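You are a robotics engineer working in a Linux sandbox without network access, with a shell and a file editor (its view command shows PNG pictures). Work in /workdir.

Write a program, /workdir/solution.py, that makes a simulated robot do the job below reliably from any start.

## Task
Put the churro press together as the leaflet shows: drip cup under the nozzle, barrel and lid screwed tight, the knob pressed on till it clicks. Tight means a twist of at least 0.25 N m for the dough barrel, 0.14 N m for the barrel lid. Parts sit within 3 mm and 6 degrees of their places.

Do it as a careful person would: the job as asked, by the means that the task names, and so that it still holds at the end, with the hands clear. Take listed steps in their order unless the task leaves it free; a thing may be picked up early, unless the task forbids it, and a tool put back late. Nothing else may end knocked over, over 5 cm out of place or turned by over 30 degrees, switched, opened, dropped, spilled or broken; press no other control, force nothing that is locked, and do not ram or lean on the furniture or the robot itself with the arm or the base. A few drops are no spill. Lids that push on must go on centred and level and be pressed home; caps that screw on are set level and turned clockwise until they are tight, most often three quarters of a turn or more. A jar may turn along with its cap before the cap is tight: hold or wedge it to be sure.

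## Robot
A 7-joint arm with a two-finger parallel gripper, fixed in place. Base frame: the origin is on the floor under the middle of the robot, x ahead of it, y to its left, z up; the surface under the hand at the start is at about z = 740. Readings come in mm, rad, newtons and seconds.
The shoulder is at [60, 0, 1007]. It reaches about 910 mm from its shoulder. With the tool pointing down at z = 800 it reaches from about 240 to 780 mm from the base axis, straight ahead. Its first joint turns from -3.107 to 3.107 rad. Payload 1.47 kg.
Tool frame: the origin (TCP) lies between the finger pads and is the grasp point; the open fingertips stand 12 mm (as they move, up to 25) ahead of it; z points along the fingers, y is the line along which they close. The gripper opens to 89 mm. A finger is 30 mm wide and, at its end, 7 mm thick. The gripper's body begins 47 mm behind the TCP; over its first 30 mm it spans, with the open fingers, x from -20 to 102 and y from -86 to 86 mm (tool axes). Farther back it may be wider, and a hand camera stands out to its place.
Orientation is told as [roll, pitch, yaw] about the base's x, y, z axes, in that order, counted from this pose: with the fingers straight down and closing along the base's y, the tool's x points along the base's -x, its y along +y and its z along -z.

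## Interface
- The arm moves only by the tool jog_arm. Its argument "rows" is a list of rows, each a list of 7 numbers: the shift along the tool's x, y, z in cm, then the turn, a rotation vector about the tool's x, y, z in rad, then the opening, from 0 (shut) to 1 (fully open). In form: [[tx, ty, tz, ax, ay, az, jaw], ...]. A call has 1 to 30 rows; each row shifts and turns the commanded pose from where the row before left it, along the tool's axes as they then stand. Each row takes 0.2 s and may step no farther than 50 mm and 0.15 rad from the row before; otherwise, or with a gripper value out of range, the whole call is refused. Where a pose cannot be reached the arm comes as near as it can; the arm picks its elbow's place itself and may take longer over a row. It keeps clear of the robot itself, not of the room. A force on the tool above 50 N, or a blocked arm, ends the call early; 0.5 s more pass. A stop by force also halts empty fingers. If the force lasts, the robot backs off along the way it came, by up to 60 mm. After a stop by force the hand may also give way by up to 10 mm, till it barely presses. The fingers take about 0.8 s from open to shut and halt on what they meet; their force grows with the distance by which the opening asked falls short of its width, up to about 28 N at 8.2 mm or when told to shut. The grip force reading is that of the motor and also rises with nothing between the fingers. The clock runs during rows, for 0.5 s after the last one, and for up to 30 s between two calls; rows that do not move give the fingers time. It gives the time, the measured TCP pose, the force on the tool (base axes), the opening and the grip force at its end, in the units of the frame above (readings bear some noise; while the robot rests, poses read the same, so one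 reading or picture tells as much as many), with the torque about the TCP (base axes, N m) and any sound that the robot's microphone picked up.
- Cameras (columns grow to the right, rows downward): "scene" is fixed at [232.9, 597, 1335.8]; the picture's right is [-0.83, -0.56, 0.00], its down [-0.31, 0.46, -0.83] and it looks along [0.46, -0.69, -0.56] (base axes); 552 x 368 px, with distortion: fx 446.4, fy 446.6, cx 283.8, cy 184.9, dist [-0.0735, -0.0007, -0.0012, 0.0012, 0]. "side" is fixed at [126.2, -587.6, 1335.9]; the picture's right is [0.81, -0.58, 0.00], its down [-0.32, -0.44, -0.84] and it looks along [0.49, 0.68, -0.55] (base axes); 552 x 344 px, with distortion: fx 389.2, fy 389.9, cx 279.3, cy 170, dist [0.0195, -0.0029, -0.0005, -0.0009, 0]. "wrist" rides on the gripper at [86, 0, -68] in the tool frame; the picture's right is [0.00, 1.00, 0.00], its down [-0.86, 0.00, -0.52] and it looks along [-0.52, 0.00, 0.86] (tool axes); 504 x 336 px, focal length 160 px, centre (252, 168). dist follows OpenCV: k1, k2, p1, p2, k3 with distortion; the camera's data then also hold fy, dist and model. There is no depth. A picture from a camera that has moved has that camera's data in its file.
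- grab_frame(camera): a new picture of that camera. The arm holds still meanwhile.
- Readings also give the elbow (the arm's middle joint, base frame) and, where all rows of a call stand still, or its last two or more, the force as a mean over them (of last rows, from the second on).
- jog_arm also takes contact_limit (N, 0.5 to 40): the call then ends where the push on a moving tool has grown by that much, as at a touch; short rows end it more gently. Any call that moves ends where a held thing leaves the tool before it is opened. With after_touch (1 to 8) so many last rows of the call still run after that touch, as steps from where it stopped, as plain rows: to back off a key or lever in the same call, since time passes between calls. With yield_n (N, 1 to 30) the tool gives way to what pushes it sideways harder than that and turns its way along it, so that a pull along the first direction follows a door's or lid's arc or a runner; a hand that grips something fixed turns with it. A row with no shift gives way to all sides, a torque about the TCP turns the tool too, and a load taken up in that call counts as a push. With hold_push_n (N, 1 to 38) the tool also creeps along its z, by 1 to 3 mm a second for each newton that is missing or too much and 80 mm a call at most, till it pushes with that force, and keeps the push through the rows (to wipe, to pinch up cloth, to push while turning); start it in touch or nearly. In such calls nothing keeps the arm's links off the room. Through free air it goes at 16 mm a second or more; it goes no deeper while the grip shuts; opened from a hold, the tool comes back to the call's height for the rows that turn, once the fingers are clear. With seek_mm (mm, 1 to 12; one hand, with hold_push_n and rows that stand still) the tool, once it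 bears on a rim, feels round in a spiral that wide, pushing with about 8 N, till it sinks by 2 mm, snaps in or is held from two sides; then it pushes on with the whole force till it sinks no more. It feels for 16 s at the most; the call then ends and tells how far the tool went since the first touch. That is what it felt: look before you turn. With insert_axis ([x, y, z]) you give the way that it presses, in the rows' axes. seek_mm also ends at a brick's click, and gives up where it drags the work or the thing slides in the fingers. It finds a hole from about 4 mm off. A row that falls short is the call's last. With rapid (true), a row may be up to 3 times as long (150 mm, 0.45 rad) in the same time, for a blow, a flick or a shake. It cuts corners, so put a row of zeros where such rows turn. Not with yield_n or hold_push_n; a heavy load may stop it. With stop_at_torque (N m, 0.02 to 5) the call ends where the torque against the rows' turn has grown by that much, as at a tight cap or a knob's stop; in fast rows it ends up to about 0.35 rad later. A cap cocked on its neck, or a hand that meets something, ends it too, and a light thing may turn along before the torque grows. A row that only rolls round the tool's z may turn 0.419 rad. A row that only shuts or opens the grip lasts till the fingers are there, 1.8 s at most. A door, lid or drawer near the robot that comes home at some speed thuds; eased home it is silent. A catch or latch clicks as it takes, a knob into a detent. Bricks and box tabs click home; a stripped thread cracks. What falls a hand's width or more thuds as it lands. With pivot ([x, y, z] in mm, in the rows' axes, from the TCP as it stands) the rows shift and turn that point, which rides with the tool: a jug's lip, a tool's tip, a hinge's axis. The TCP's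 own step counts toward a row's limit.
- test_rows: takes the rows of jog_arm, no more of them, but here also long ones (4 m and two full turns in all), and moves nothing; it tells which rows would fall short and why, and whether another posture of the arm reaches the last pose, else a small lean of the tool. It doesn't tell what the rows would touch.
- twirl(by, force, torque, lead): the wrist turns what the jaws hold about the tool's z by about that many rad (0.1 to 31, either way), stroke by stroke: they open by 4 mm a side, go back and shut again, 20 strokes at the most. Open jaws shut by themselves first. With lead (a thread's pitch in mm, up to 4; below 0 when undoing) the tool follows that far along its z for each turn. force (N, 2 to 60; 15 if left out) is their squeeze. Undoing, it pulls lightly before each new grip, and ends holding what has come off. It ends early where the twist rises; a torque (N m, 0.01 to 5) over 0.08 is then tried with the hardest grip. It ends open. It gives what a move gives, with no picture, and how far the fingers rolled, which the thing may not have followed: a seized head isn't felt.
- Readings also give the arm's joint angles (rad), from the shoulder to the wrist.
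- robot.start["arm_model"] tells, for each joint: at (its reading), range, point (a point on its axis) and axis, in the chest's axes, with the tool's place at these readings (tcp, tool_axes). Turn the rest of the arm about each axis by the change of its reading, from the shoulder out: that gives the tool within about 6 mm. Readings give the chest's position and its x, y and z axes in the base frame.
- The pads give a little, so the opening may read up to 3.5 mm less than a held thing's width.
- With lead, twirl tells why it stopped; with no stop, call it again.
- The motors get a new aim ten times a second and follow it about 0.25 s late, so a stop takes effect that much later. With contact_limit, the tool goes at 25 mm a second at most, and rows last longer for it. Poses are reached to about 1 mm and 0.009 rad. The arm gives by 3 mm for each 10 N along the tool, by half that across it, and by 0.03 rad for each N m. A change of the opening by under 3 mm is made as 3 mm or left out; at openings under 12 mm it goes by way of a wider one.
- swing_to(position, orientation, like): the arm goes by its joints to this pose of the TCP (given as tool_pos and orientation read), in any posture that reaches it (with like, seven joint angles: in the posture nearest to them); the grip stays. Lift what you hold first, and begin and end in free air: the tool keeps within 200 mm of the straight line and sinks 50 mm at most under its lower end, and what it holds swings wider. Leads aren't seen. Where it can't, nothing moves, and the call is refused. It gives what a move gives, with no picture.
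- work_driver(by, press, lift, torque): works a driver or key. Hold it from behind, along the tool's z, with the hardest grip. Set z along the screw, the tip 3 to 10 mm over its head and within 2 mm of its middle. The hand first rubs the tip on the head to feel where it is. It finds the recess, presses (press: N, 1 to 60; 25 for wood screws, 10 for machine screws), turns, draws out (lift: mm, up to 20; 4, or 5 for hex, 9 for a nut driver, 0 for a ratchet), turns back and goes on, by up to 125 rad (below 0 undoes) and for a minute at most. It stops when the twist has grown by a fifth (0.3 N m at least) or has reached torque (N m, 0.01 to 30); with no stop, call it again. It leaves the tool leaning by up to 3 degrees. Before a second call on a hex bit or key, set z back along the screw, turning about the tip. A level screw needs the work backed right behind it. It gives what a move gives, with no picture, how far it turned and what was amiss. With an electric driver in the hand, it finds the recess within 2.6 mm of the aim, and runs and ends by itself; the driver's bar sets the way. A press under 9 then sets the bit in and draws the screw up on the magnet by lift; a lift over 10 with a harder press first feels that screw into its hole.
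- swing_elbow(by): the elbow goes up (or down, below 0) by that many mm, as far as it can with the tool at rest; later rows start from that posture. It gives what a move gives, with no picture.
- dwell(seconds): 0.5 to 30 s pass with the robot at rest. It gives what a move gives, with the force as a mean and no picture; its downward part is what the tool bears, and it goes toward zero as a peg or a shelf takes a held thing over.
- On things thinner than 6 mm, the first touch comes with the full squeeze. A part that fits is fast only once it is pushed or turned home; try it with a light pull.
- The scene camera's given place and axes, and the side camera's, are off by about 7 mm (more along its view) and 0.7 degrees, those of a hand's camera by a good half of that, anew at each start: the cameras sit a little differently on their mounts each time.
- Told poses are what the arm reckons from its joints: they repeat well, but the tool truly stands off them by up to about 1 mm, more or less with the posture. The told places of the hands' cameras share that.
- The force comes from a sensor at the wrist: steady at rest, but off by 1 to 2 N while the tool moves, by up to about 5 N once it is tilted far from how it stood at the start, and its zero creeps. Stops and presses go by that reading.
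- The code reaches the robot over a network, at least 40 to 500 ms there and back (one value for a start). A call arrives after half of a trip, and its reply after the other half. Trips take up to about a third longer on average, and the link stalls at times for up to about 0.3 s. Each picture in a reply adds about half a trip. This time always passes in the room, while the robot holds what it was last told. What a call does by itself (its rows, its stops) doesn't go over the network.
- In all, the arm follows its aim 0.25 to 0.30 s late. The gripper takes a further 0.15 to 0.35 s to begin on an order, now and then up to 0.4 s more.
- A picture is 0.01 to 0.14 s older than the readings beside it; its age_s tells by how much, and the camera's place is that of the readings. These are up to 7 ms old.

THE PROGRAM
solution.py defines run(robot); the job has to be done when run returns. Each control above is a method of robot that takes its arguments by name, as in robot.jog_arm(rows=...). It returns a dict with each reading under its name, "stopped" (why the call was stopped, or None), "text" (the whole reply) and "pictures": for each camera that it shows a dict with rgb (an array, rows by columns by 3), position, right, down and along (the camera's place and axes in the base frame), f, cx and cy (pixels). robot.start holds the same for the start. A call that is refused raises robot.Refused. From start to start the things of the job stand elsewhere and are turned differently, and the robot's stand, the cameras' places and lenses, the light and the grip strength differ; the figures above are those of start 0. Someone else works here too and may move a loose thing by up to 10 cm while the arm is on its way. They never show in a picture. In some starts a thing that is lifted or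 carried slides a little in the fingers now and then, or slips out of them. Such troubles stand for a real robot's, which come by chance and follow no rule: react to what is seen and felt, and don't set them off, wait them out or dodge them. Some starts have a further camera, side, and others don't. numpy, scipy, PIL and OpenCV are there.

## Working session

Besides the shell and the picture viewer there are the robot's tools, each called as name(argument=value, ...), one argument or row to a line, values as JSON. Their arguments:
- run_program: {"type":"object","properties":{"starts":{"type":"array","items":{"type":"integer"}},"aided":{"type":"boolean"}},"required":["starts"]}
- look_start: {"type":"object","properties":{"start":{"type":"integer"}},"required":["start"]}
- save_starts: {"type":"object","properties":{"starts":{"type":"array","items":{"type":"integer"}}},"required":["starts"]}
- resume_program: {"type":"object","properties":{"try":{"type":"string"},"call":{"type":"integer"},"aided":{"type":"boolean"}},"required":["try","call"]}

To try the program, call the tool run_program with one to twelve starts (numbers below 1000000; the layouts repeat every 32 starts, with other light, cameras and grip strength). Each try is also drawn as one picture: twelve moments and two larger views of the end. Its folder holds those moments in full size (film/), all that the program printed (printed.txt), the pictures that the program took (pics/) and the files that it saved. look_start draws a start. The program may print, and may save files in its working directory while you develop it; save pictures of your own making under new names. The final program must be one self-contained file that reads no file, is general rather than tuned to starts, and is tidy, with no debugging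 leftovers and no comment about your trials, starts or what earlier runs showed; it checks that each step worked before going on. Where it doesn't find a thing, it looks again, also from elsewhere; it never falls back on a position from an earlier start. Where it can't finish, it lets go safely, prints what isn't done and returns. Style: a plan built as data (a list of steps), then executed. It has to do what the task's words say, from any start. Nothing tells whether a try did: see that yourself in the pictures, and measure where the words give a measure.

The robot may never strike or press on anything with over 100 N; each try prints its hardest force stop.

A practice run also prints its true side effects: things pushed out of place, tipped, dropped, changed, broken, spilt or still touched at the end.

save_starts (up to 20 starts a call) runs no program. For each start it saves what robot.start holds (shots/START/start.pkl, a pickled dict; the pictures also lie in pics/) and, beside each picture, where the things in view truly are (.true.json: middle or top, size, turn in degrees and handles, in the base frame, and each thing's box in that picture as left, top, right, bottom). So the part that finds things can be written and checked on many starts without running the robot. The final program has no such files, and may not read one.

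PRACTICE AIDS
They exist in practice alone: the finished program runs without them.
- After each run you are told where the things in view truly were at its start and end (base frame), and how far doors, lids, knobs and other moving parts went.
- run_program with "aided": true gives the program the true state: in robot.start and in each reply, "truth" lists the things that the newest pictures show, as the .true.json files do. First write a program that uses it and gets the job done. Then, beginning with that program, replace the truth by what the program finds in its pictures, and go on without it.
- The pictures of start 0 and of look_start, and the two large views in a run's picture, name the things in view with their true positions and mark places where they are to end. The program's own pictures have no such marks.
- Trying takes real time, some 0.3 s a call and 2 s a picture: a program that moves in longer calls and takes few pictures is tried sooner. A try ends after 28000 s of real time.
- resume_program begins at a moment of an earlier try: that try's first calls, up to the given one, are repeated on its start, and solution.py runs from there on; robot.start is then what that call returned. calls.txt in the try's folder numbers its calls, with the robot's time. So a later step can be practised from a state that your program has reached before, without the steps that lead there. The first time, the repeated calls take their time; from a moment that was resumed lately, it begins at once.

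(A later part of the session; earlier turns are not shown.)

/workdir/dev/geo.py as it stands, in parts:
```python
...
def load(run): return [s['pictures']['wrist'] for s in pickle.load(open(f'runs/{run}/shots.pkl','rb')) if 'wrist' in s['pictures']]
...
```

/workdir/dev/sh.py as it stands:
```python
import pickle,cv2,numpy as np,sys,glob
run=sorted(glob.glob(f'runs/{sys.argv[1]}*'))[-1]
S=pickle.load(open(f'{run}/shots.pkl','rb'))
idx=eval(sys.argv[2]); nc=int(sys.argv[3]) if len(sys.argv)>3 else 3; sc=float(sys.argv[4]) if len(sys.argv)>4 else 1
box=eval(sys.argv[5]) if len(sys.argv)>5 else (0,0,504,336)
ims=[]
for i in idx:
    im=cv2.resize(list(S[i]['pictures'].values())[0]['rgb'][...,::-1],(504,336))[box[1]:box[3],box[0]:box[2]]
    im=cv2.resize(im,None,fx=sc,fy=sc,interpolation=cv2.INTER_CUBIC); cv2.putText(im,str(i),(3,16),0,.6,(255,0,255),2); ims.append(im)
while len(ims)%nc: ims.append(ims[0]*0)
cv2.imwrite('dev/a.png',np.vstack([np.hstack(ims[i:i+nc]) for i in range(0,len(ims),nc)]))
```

View /workdir/dev/a.png

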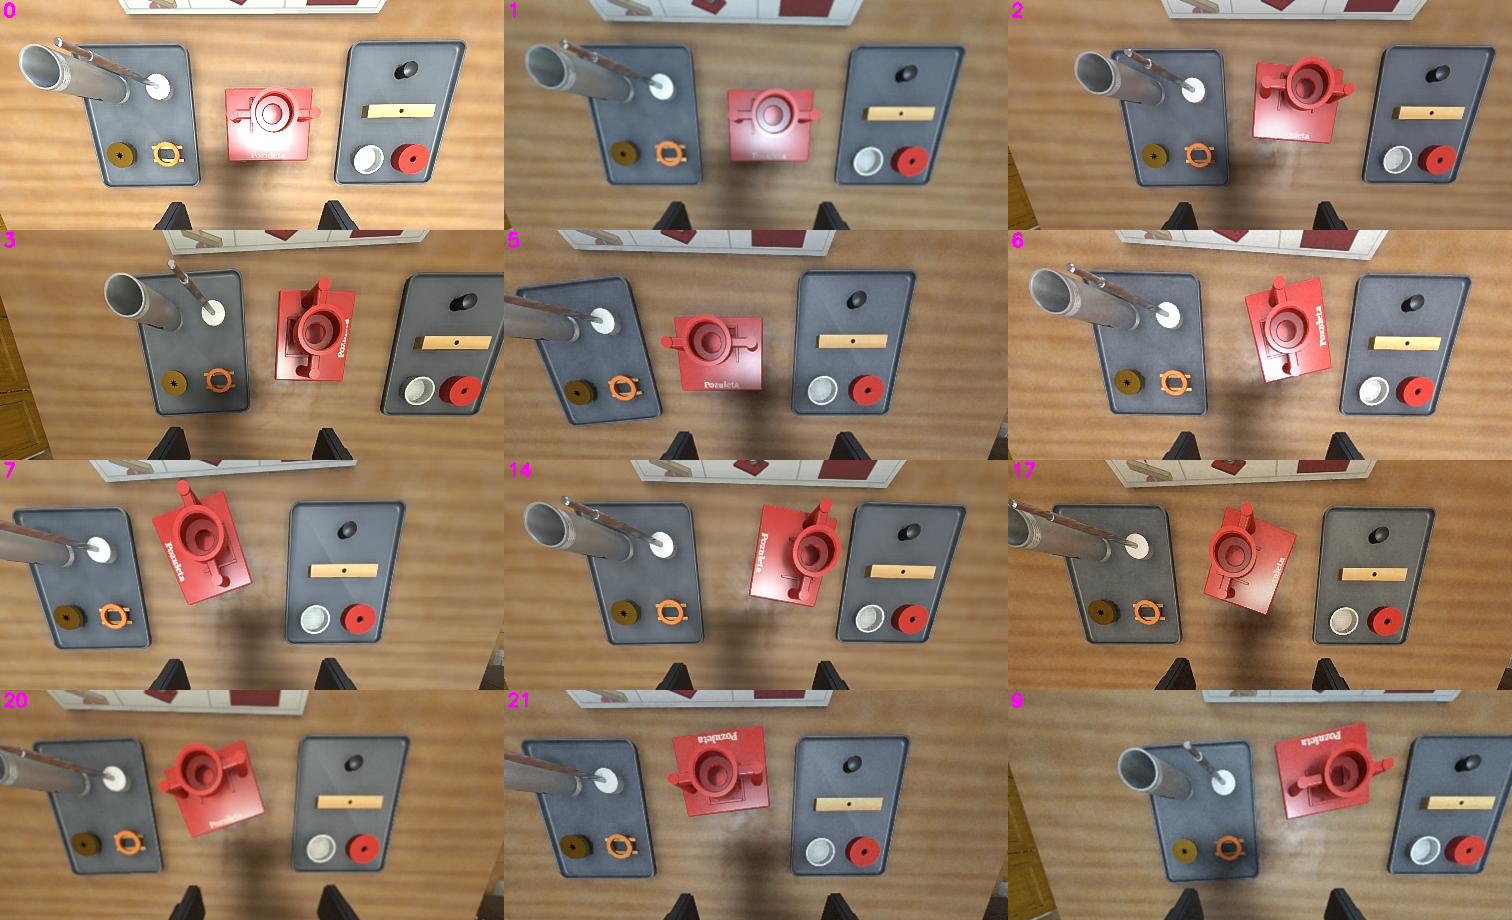

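```bash
cd /workdir && python - <<'E'
import pickle,json,glob,numpy as np
for s in range(32):
    T={}
    for f in glob.glob(f'shots/{s}/pics/*.true.json'):
        for t in json.load(open(f))['things']: T[t['name']]=t
    t=T['press stand']; y=np.radians(t['yaw']+90); c=np.array(t['centre'][:2])+18*np.array([np.cos(y),np.sin(y)])
    az=np.degrees(np.arctan2(c[1],c[0]-60)); fr=(t['yaw']-90-az+180)%360-180
    print(s,c.round(),'r',round(np.hypot(c[0]-60,c[1])),'front rel radial',round(fr),end=' | ' if s%2==0 else '\n')
for run in ('006_start0','008_start0'):
    S=pickle.load(open(f'runs/{run}/shots.pkl','rb'))
    print(run)
    for i,s in enumerate(S):
        st=s.get('state',{}); print(i,list(s['pictures']),st.get('tool_pos'),st.get('orientation'),st.get('opening'))
E
```

```text
0 [653. -30.] r 594 front rel radial -177 | 1 [653. -30.] r 594 front rel radial -177
2 [697. -76.] r 641 front rel radial -178 | 3 [668. -95.] r 616 front rel radial -82
4 [656. -31.] r 597 front rel radial -177 | 5 [654.  70.] r 598 front rel radial 173
6 [674. -37.] r 615 front rel radial -73 | 7 [701.  67.] r 644 front rel radial 102
8 [654. -80.] r 599 front rel radial -172 | 9 [ 693. -118.] r 644 front rel radial 23
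10 [654. -30.] r 595 front rel radial -177 | 11 [699. -57.] r 642 front rel radial 152
12 [653. -30.] r 594 front rel radial -177 | 13 [693. -11.] r 633 front rel radial -176
14 [682. -89.] r 628 front rel radial 87 | 15 [653. -30.] r 594 front rel radial -177
16 [653. -30.] r 594 front rel radial -177 | 17 [681.  33.] r 622 front rel radial -112
18 [664.  87.] r 610 front rel radial -32 | 19 [658. -55.] r 601 front rel radial -173
20 [700.  81.] r 645 front rel radial -169 | 21 [697.  59.] r 640 front rel radial 1
22 [699. -58.] r 642 front rel radial 137 | 23 [694.   7.] r 634 front rel radial 7
24 [656. -53.] r 598 front rel radial -176 | 25 [672.   4.] r 612 front rel radial -68
26 [670. 119.] r 621 front rel radial -84 | 27 [683. -37.] r 624 front rel radial 178
28 [654.  70.] r 598 front rel radial 173 | 29 [717. -98.] r 665 front rel radial -156
30 [653. -30.] r 594 front rel radial -177 | 31 [ 706. -103.] r 654 front rel radial 168
006_start0
0 ['wrist'] [569.4, -224.3, 800.9] [0.0, -0.002, 3.142] 72.1
1 ['wrist'] [570.4, -224.6, 775.7] [-0.002, 0.005, 3.136] 0.0
2 ['wrist'] [568.8, -225.1, 859.4] [0.002, -0.002, -3.138] 0.0
3 ['wrist'] [593.8, -29.6, 790.4] [-0.004, -0.004, 3.142] 0.0
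4 ['wrist'] [592.9, -30.0, 787.5] [-0.004, 0.0, 3.142] 68.3
5 ['wrist'] [535.4, -29.6, 785.0] [-0.002, 0.307, 3.142] 20.4
6 ['wrist'] [609.6, -30.4, 785.9] [0.002, 0.297, -3.142] 20.4
7 ['wrist'] [541.1, -29.3, 785.3] [0.002, 0.298, -3.141] 20.4
8 ['wrist'] [584.9, 255.6, 805.5] [0.002, 0.0, -3.141] 64.8
9 ['wrist'] [584.6, 254.7, 780.7] [0.0, 0.005, 3.142] 48.8
10 ['wrist'] [585.7, 255.1, 879.5] [0.0, -0.002, 3.142] 48.8
11 ['wrist'] [653.2, -29.7, 863.9] [0.0, -0.002, 3.142] 48.8
12 ['wrist'] [652.8, -30.0, 857.0] [0.0, 0.0, 3.142] 48.8
13 ['wrist'] [652.6, -30.0, 887.4] [0.0, 0.007, 3.142] 58.5
14 ['wrist'] [584.7, 167.9, 801.9] [-0.001, -0.001, 1.567] 65.3
15 ['wrist'] [584.6, 168.1, 778.4] [-0.002, 0.0, 1.566] 24.8
16 ['wrist'] [584.1, 168.1, 879.2] [0.0, 0.004, 1.574] 24.8
17 ['wrist'] [652.8, -30.8, 863.2] [-0.003, -0.001, 1.574] 24.8
18 ['wrist'] [653.1, -29.3, 851.9] [0.002, 0.002, 1.567] 24.8
19 ['wrist'] [652.4, -29.9, 880.5] [0.004, 0.002, 1.567] 58.0
20 ['wrist'] [705.0, 250.7, 872.2] [-0.002, 0.003, -3.142] 64.8
21 ['wrist'] [705.5, 249.2, 846.8] [-0.005, 0.0, -3.14] 49.1
22 ['wrist'] [704.7, 251.0, 955.8] [0.005, -0.002, -3.14] 49.1
23 ['wrist'] [652.7, -30.7, 943.1] [-0.007, 0.005, 3.136] 49.1
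24 ['wrist'] [652.9, -30.2, 932.8] [-0.002, -0.002, -3.138] 49.1
25 ['wrist'] [652.5, -30.7, 926.9] [0.007, 0.0, 0.567] 74.0
26 ['wrist'] [652.2, -31.0, 927.3] [0.0, 0.002, -2.297] 73.6
008_start0
0 ['wrist'] [705.1, 165.1, 960.2] [-0.002, -0.003, 3.138] 10.0
1 ['wrist'] [653.4, -31.1, 1098.0] [0.0, 0.003, 3.142] 10.0
2 ['wrist'] [653.9, -30.4, 1089.1] [-0.009, -0.002, 3.142] 10.0
3 ['wrist'] [654.0, -30.4, 974.4] [0.0, 0.003, 3.142] 10.0
4 ['wrist'] [653.5, -30.4, 1024.0] [0.005, -0.004, 3.142] 29.9
5 ['wrist'] [569.6, -312.4, 860.3] [-0.004, 0.0, 3.137] 58.0
6 ['wrist'] [652.9, -30.4, 1030.2] [-0.005, -0.005, -3.141] 58.0
7 ['wrist'] [653.3, -30.2, 959.0] [0.004, 0.0, -3.14] 58.0
8 ['wrist'] [653.7, -30.2, 958.5] [0.003, -0.006, 3.133] 58.0
9 ['wrist'] [653.0, -29.8, 953.0] [0.007, 0.0, 1.182] 72.4
10 ['wrist'] [653.5, -29.9, 1043.5] [0.002, 0.003, 3.14] 0.0
11 ['wrist'] [659.9, -268.9, 859.9] [0.002, 0.003, 1.573] 21.9
12 ['wrist'] [652.5, -29.5, 1027.8] [0.0, 0.0, 1.573] 21.9
13 ['wrist'] [653.1, -29.6, 1020.6] [0.0, 0.0, 1.573] 21.9
14 ['wrist'] [652.7, -29.8, 994.8] [-0.004, 0.004, 1.571] 21.9
15 ['wrist'] [651.7, -27.7, 1032.9] [-0.004, 0.004, 1.571] 40.5
16 ['wrist'] [725.8, -269.2, 858.5] [-0.002, 0.004, 3.14] 25.7
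17 ['wrist'] [653.4, -29.4, 1031.6] [0.003, 0.004, -3.136] 25.7
18 ['wrist'] [653.2, -30.3, 1013.4] [-0.004, -0.001, 3.138] 25.7
19 ['wrist'] [652.7, -31.6, 1012.9] [-0.004, 0.005, -3.14] 25.7
20 ['wrist'] [654.0, -30.9, 1007.1] [-0.002, 0.025, -3.14] 25.7
21 ['wrist'] [652.2, -34.3, 1009.7] [0.002, -0.003, -3.14] 44.9
22 ['scene'] [549.7, -30.2, 1050.1] [0.002, 0.0, -3.14] 44.9
23 ['side'] [549.7, -30.2, 1050.1] [0.002, 0.0, -3.14] 44.9
```

```bash
cd /workdir && python dev/sh.py 008_start0 "[0,1,5,6,11,12,16,17,21]" 3 2.3 "(132,50,372,220)" && cp dev/a.png dev/b.png && python dev/sh.py 006_start0 "[0,8,10,11,13,14,19,20,23]" 3 2.3 "(132,50,372,220)"
```

```text
(no output)
```

View /workdir/dev/a.png

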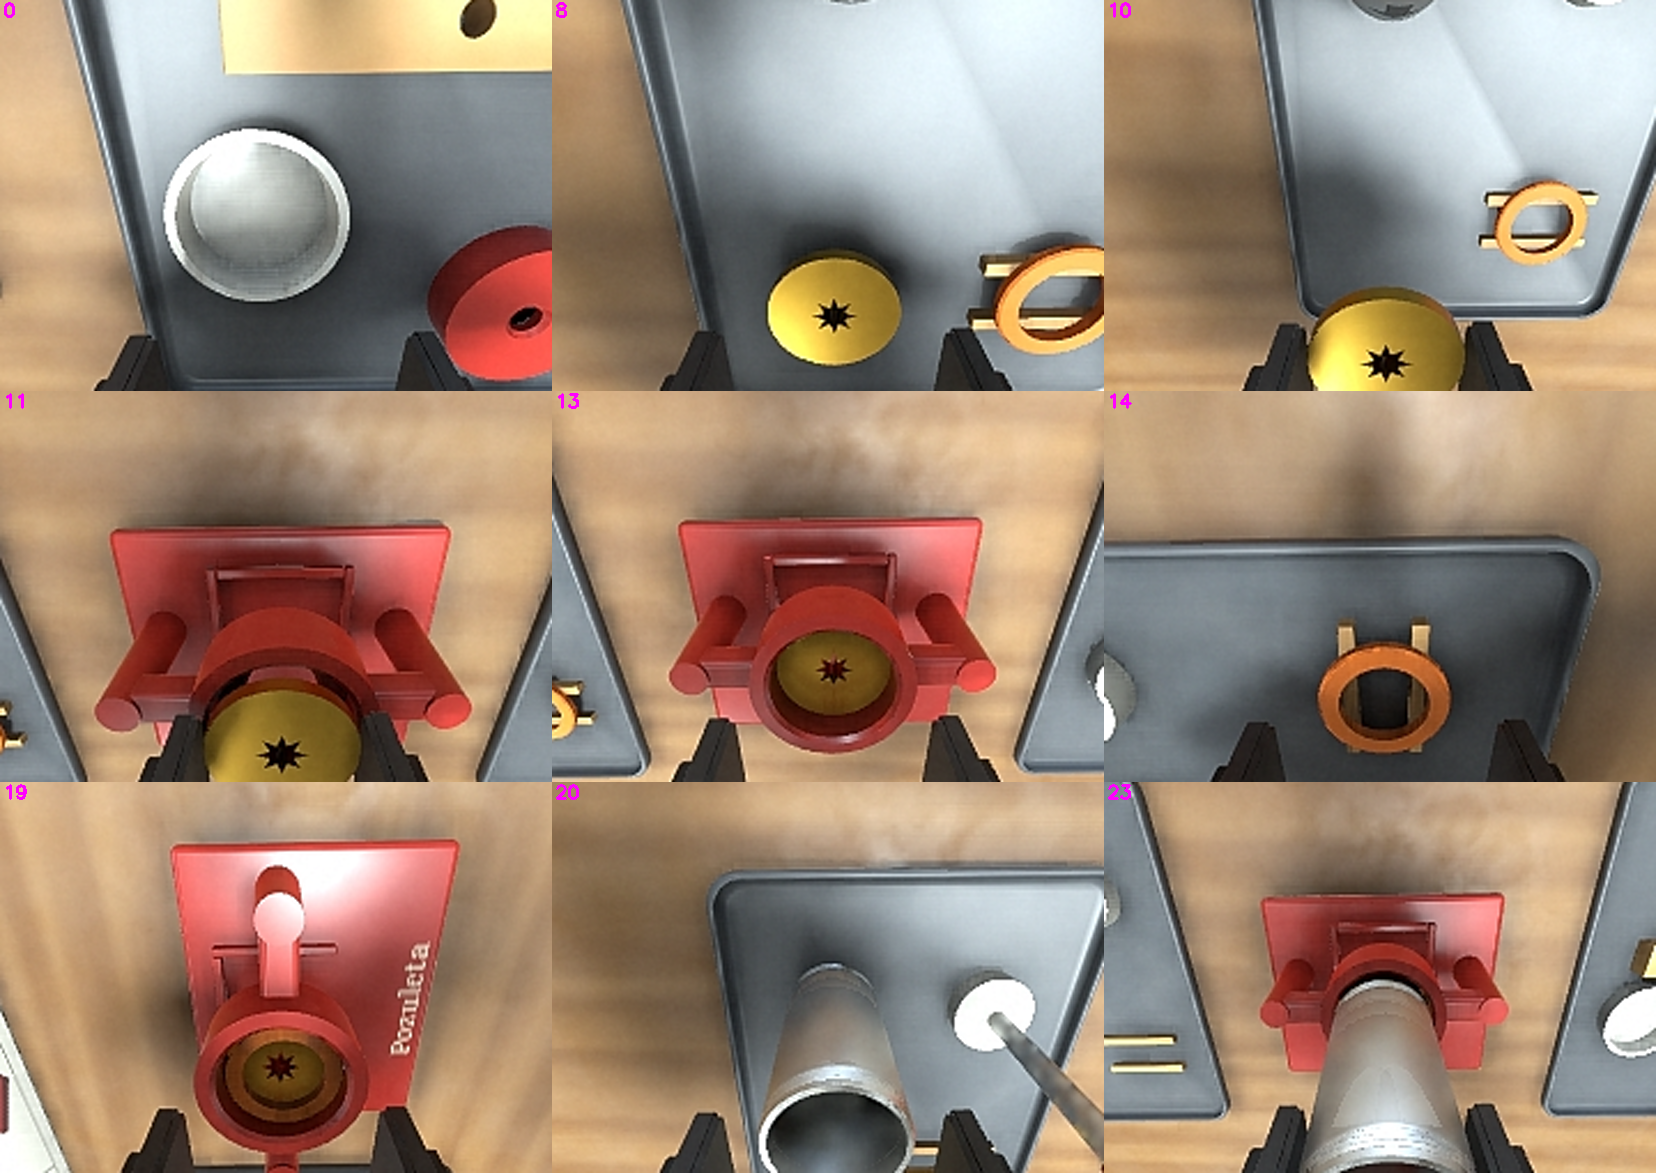

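View /workdir/dev/b.png

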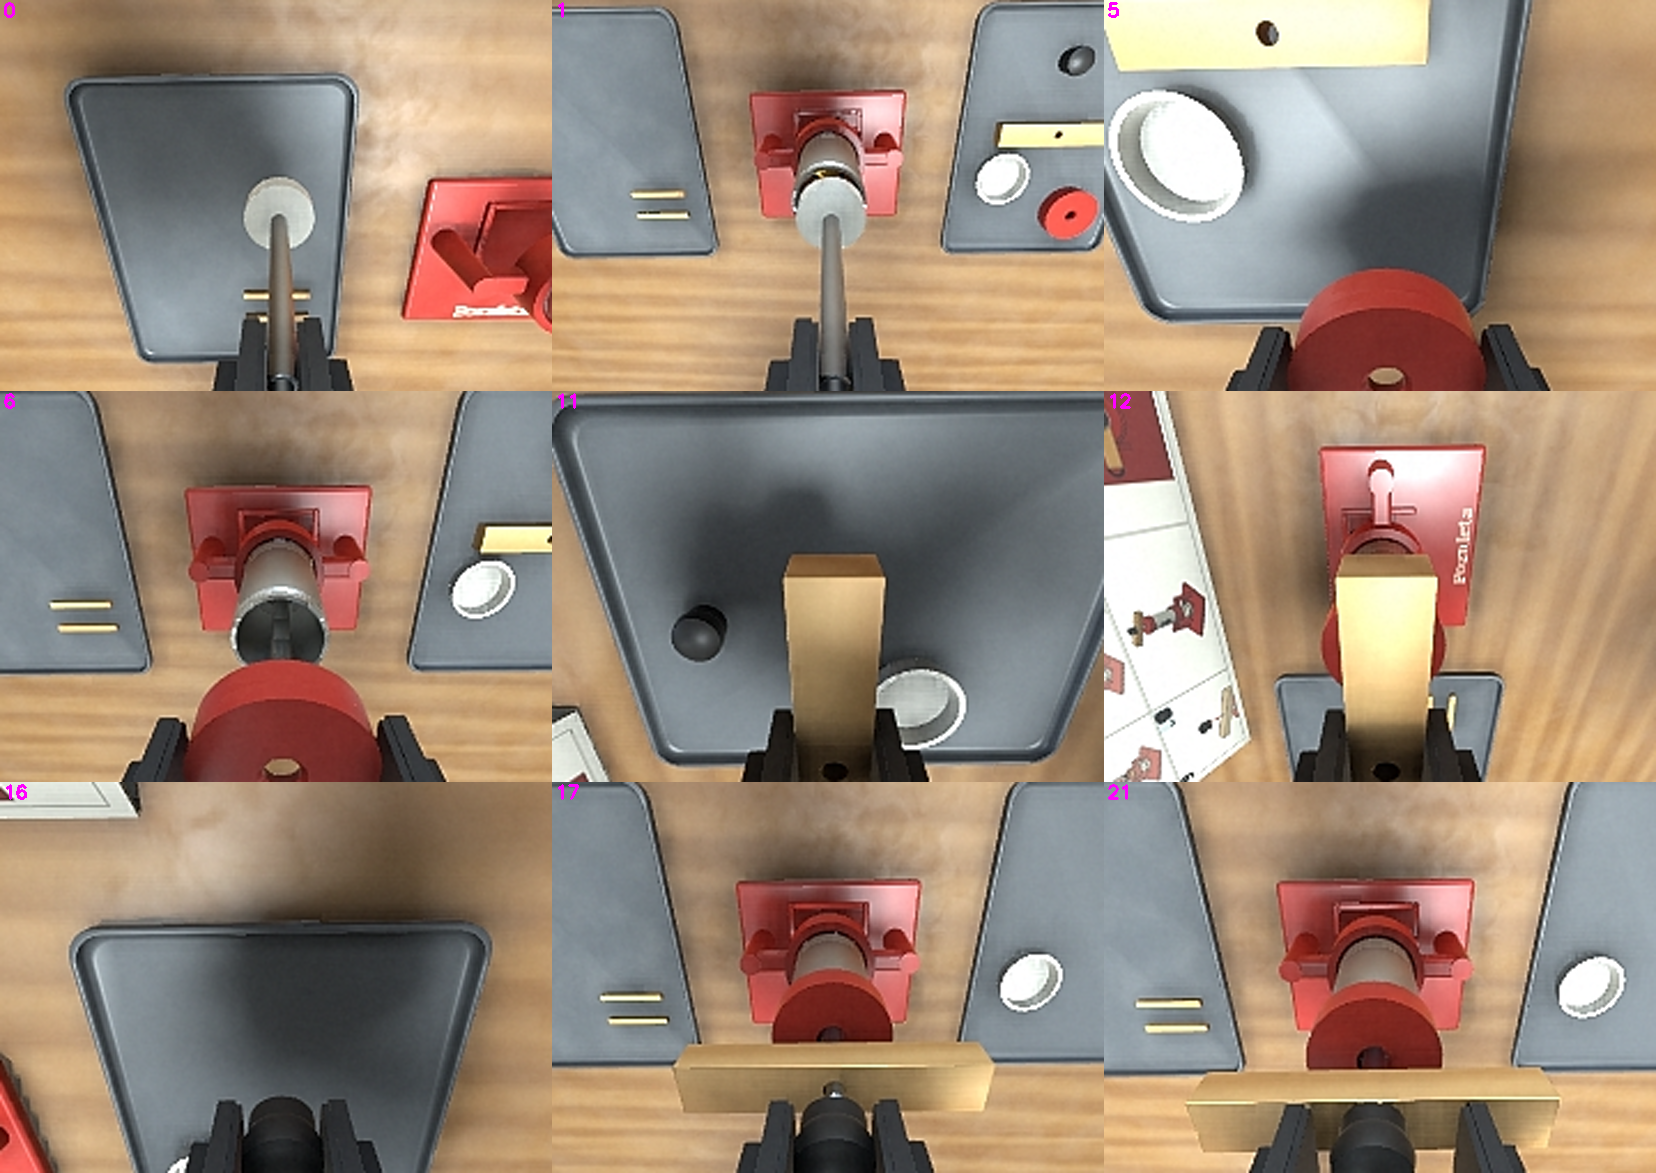

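```bash
cd /workdir && ls runs/006_start0 runs/006_start0/film | head -40; python - <<'E'
import cv2,glob
fs=sorted(glob.glob('runs/008_start0/film/*')); print(fs, cv2.imread(fs[0]).shape)
import pickle,numpy as np
S=pickle.load(open('runs/008_start0/shots.pkl','rb'))
ims=[cv2.resize(list(S[i]['pictures'].values())[0]['rgb'][:230,120:440,::-1],None,fx=2.5,fy=2.5,interpolation=cv2.INTER_CUBIC) for i in (22,23)]
cv2.imwrite('dev/a.png',np.hstack(ims))
E
```

```text
runs/006_start0:
calls.txt
film
film.png
pics
printed.txt
shots.pkl
solution.py

runs/006_start0/film:
00_0s.png
01_12s.png
02_24s.png
03_32s.png
04_43s.png
05_54s.png
06_66s.png
07_77s.png
08_91s.png
09_96s.png
10_152s.png
11_177s.png
['runs/008_start0/film/00_152s.png', 'runs/008_start0/film/01_177s.png', 'runs/008_start0/film/02_186s.png', 'runs/008_start0/film/03_200s.png', 'runs/008_start0/film/04_212s.png', 'runs/008_start0/film/05_231s.png', 'runs/008_start0/film/06_300s.png', 'runs/008_start0/film/07_326s.png', 'runs/008_start0/film/08_344s.png', 'runs/008_start0/film/09_365s.png', 'runs/008_start0/film/10_374s.png', 'runs/008_start0/film/11_374s.png'] (400, 640, 3)
```

View /workdir/dev/a.png

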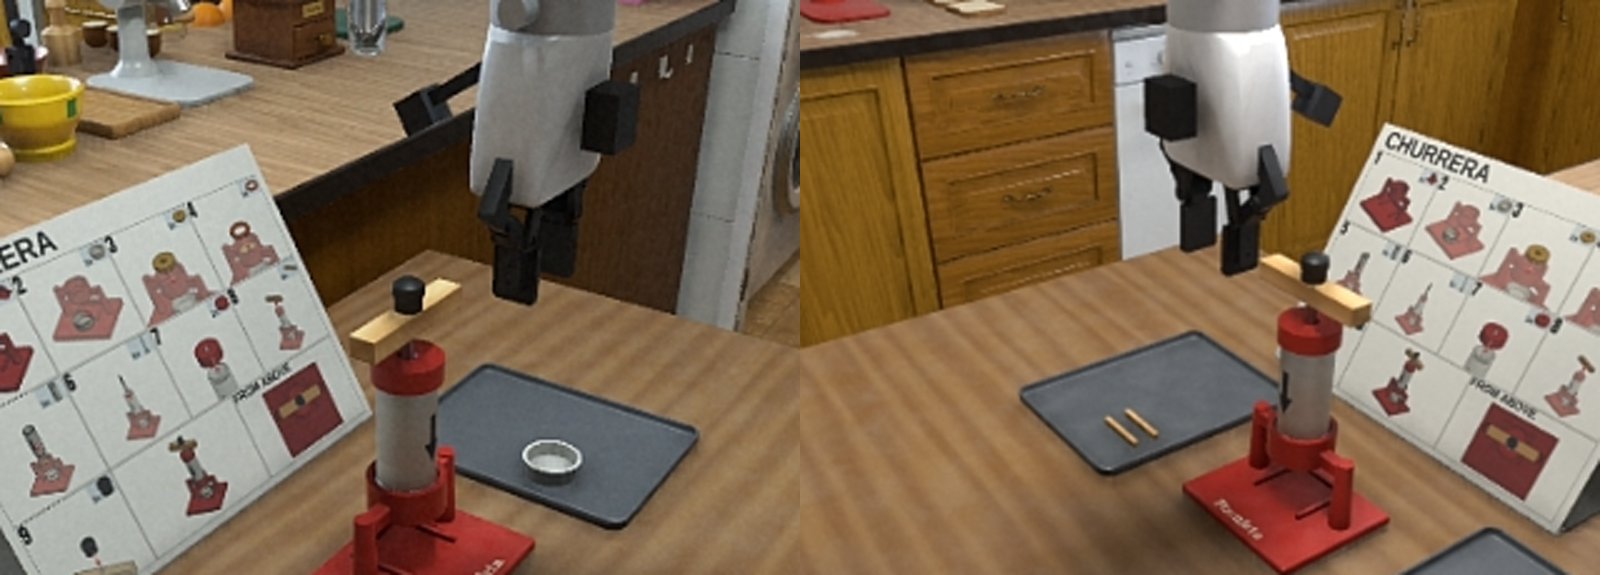

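```bash
mkdir -p /workdir/dev/src && cd /workdir && cat > dev/src/1_geometry.py <<'E'
"""Puts the churro press together, finding its parts with the hand camera.

The job is the list PLAN near the end of this file, and run() works through it.
Lengths are in mm, angles in rad and forces in N; places are in the robot's base frame.
"""
from dataclasses import dataclass, field, replace
from itertools import product

import cv2
import numpy as np
from scipy.ndimage import gaussian_filter, map_coordinates
from scipy.spatial.transform import Rotation

PI = np.pi
UP = np.array([0.0, 0.0, 1.0])
TABLE = 740.0


# ------------------------------------------------------------------ geometry

def turn(vector):
    return Rotation.from_rotvec(vector).as_matrix()


def heading(angle):
    return np.array([np.cos(angle), np.sin(angle), 0.0])


def wrap(angle, period=2 * PI):
    return (angle + period / 2) % period - period / 2


def length(vectors):
    return np.linalg.norm(vectors, axis=-1)


@dataclass(frozen=True)
class Frame:
    """A place p with axes R (as columns)."""
    p: np.ndarray
    R: np.ndarray

    @staticmethod
    def upright(p, yaw=0.0):
        return Frame(np.array(p, float), turn(yaw * UP))

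    def __call__(self, points):
        return np.asarray(points, float) @ self.R.T + self.p

    def __matmul__(self, other):
        return Frame(self(other.p), self.R @ other.R)

    def local(self, points):
        return (points - self.p) @ self.R

    def inverse(self):
        return Frame(-self.p @ self.R, self.R.T)

    def nudged(self, step):
        """Shifted by step[:3] and turned about its own origin by step[3:] hundredths of a rad."""
        return Frame(self.p + step[:3], turn(step[3:] / 100) @ self.R)

    @property
    def yaw(self):
        return np.arctan2(self.R[1, 0], self.R[0, 0])

    @property
    def tilt(self):
        return np.arccos(np.clip(self.R[2, 2], -1, 1))


def slab(start, way, low, high):
    """The stretch of start + t * way that lies between low and high."""
    way = np.where(np.abs(way) < 1e-9, 1e-9, way)
    a, b = (low - start) / way, (high - start) / way
    return np.minimum(a, b), np.maximum(a, b)


def segment(a, b, spacing):
    count = int(np.clip(length(b - a) / spacing, 3, 36))
    share = (np.arange(count)[:, None] + 0.5) / count
    return a + share * (b - a), np.tile((b - a) / length(b - a), (count, 1))


def circle(middle, radius, spacing):
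    angles = np.linspace(0, 2 * PI, int(np.clip(2 * PI * radius / spacing, 12, 72)), endpoint=False)
    out = np.stack([np.cos(angles), np.sin(angles), 0 * angles], 1)
    return middle + radius * out, np.cross(UP, out)


@dataclass(frozen=True)
class Tube:
    """An upright cylinder, perhaps bored; lines names those of its edges that show in a picture."""
    radius: float
    bottom: float
    top: float
    bore: float = 0.0
    lines: tuple = ("top", "bore", "foot", "sides")
    x: float = 0.0
    y: float = 0.0

    def edges(self, eye, spacing):
        rims = {"top": (self.radius, self.top), "bore": (self.bore, self.top), "foot": (self.radius, self.bottom)}
        found = [circle(np.array([self.x, self.y, z]), radius, spacing)
                 for name, (radius, z) in rims.items() if name in self.lines and radius > 0]
        away = np.hypot(eye[0] - self.x, eye[1] - self.y)
        if "sides" in self.lines and away > 1.2 * self.radius:
            for sign in (-1, 1):
                angle = np.arctan2(eye[1] - self.y, eye[0] - self.x) + sign * np.arccos(self.radius / away)
                side = self.radius * heading(angle) + (self.x, self.y, 0)
                found.append(segment(side + self.bottom * UP, side + self.top * UP, 1.5 * spacing))
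        return found

    def hides(self, points, eye, grow):
        way = eye - points
        first, last = slab(points[:, 2], way[:, 2], self.bottom - grow, self.top + grow)
        first, last = np.maximum(first, 0), np.minimum(last, 1)
        start, way = points[:, :2] - (self.x, self.y), way[:, :2]
        nearest = np.clip(-(start * way).sum(1) / ((way * way).sum(1) + 1e-9), first, last)
        radii = [length(start + t[:, None] * way) for t in (nearest, first, last)]
        return (first < last) & (radii[0] < self.radius + grow) & (np.maximum(*radii[1:]) > self.bore - grow)

    def distance(self, points):
        radial = length(points[..., :2] - (self.x, self.y)) - self.radius
        axial = np.maximum(self.bottom - points[..., 2], points[..., 2] - self.top)
        return np.hypot(np.maximum(radial, 0), np.maximum(axial, 0)) + np.minimum(np.maximum(radial, axial), 0)

    def skin(self):
        heights = np.linspace(self.bottom, self.top, 2 + int((self.top - self.bottom) / 20))
        return np.vstack([circle(np.array([self.x, self.y, z]), self.radius, 14)[0] for z in heights])

    def face(self):
        """Points on the top face."""
        shares = (0.5,) if self.radius - self.bore < 9 else (0.35, 0.7)
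        return np.vstack([circle(np.array([self.x, self.y, self.top]), self.bore + s * (self.radius - self.bore), 5)[0]
                          for s in shares])


@dataclass(frozen=True)
class Dome(Tube):
    """A flattened ball that fills the given cylinder."""

    def edges(self, eye, spacing):
        middle = np.array([self.x, self.y, (self.top + self.bottom) / 2])
        size = np.array([self.radius, self.radius, (self.top - self.bottom) / 2])
        sight = (eye - middle) / size
        away = length(sight)
        axes = Rotation.align_vectors([sight], [UP])[0].as_matrix()
        points, tangents = circle(UP / away, np.sqrt(1 - away ** -2), spacing / self.radius)
        return [(middle + points @ axes.T * size, tangents @ axes.T * size)]

    def hides(self, points, eye, grow):
        middle = np.array([self.x, self.y, (self.top + self.bottom) / 2])
        size = np.array([self.radius, self.radius, (self.top - self.bottom) / 2]) + grow
        start, way = (points - middle) / size, (eye - points) / size
        nearest = np.clip(-(start * way).sum(1) / (way * way).sum(1), 0, 1)
        return length(start + nearest[:, None] * way) < 1


@dataclass(frozen=True)
class Block:
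    """A box, given by its spans along x, y and z."""
    x: tuple
    y: tuple
    z: tuple
    lines: tuple = ("top", "foot")

    @property
    def spans(self):
        return np.sort([self.x, self.y, self.z], 1).T.astype(float)

    @property
    def top(self):
        return max(self.z)

    def outline(self, z, spacing):
        corners = [np.array([self.x[i], self.y[j], z], float) for i, j in ((0, 0), (1, 0), (1, 1), (0, 1))]
        return [segment(corners[k - 1], corners[k], spacing) for k in range(4)]

    def edges(self, eye, spacing):
        return [line for name, z in zip(("foot", "top"), self.z) if name in self.lines
                for line in self.outline(z, spacing)]

    def hides(self, points, eye, grow):
        low, high = self.spans
        first, last = slab(points, eye - points, low - grow, high + grow)
        return np.maximum(first.max(1), 0) < np.minimum(last.min(1), 1)

    def distance(self, points):
        low, high = self.spans
        out = np.maximum(low - points, points - high)
        return length(np.maximum(out, 0)) + np.minimum(out.max(-1), 0)

    def skin(self):
        low, high = self.spans
        grid = np.array(list(product(*(np.linspace(a, b, 2 + int((b - a) / 16)) for a, b in zip(low, high)))))
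        return grid[((grid == low) | (grid == high)).any(1)]

    def face(self):
        low, high = self.spans
        return np.array([[*(low + (u, v, 0) * (high - low))[:2], self.top]
                         for u, v in product(np.linspace(0.1, 0.9, 8), np.linspace(0.15, 0.85, 6))])
E
cat > dev/t.py <<'E'
exec(open('dev/src/1_geometry.py').read())
import pickle
def tip(w): return 25.1-55+np.sqrt(55**2-(w/2-9)**2)
def hand(w):
    h,t=w/2,tip(w)
    s=[Block((-22,22),(-45,45),(-62,-47)),Block((-34,34),(-52,52),(-160,-62)),Block((70,102),(-18,18),(-92,-55)),Block((30,85),(-10,10),(-120,-80)),Block((-62,-34),(-22,22),(-130,-82))]
    for k in(-1,1):
        s+=[Block((-15,15),(k*h,k*(h+7)),(t-25,t)),Block((-15,15),(k*h,k*(h+14)),(t-48,t-25)),Block((-12,12),(k*(h+5),k*(h+42)),(-75,t-45))]
    return s
S=pickle.load(open('runs/008_start0/shots.pkl','rb'))
ims=[]
for i,box,sc in ((22,(250,0,410,140),4),(23,(220,0,380,140),4),(21,(62,150,442,336),3.37)):
    p=list(S[i]['pictures'].values())[0]; st=S[i]['state']
    T=Frame(np.array(st['tool_pos']),Rotation.from_euler('xyz',st['orientation']).as_matrix()@np.diag([-1.,1,-1]))
    C=Frame(p['position'],np.stack([p['right'],p['down'],p['along']],1))
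    if i==21: C=C@Frame(np.array([-1.2,-.2,4.1]),turn(np.array([-.03,-.44,1.02])/100))
    im=cv2.resize(p['rgb'][...,::-1],None,fx=sc,fy=sc,interpolation=cv2.INTER_CUBIC)
    for b in hand(st['opening'])[(5 if i==21 else 0):]:
        lo,hi=b.spans; cs=np.array(list(product(*zip(lo,hi)))); d=C.local(T(cs)); uv=((d[:,:2]/d[:,2:]*p['f']+(p['cx'],p['cy']))*sc).astype(int)
        for a in range(8):
            for k in(1,2,4):
                if not a&k: cv2.line(im,tuple(uv[a].tolist()),tuple(uv[a|k].tolist()),(0,255,0),1)
    ims.append(im[int(box[1]*sc):int(box[3]*sc),int(box[0]*sc):int(box[2]*sc)])
cv2.imwrite('dev/a.png',np.vstack([np.hstack(ims[:2]),ims[2][:,:1280]]))
E
python dev/t.py
```

```text
(no output)
```

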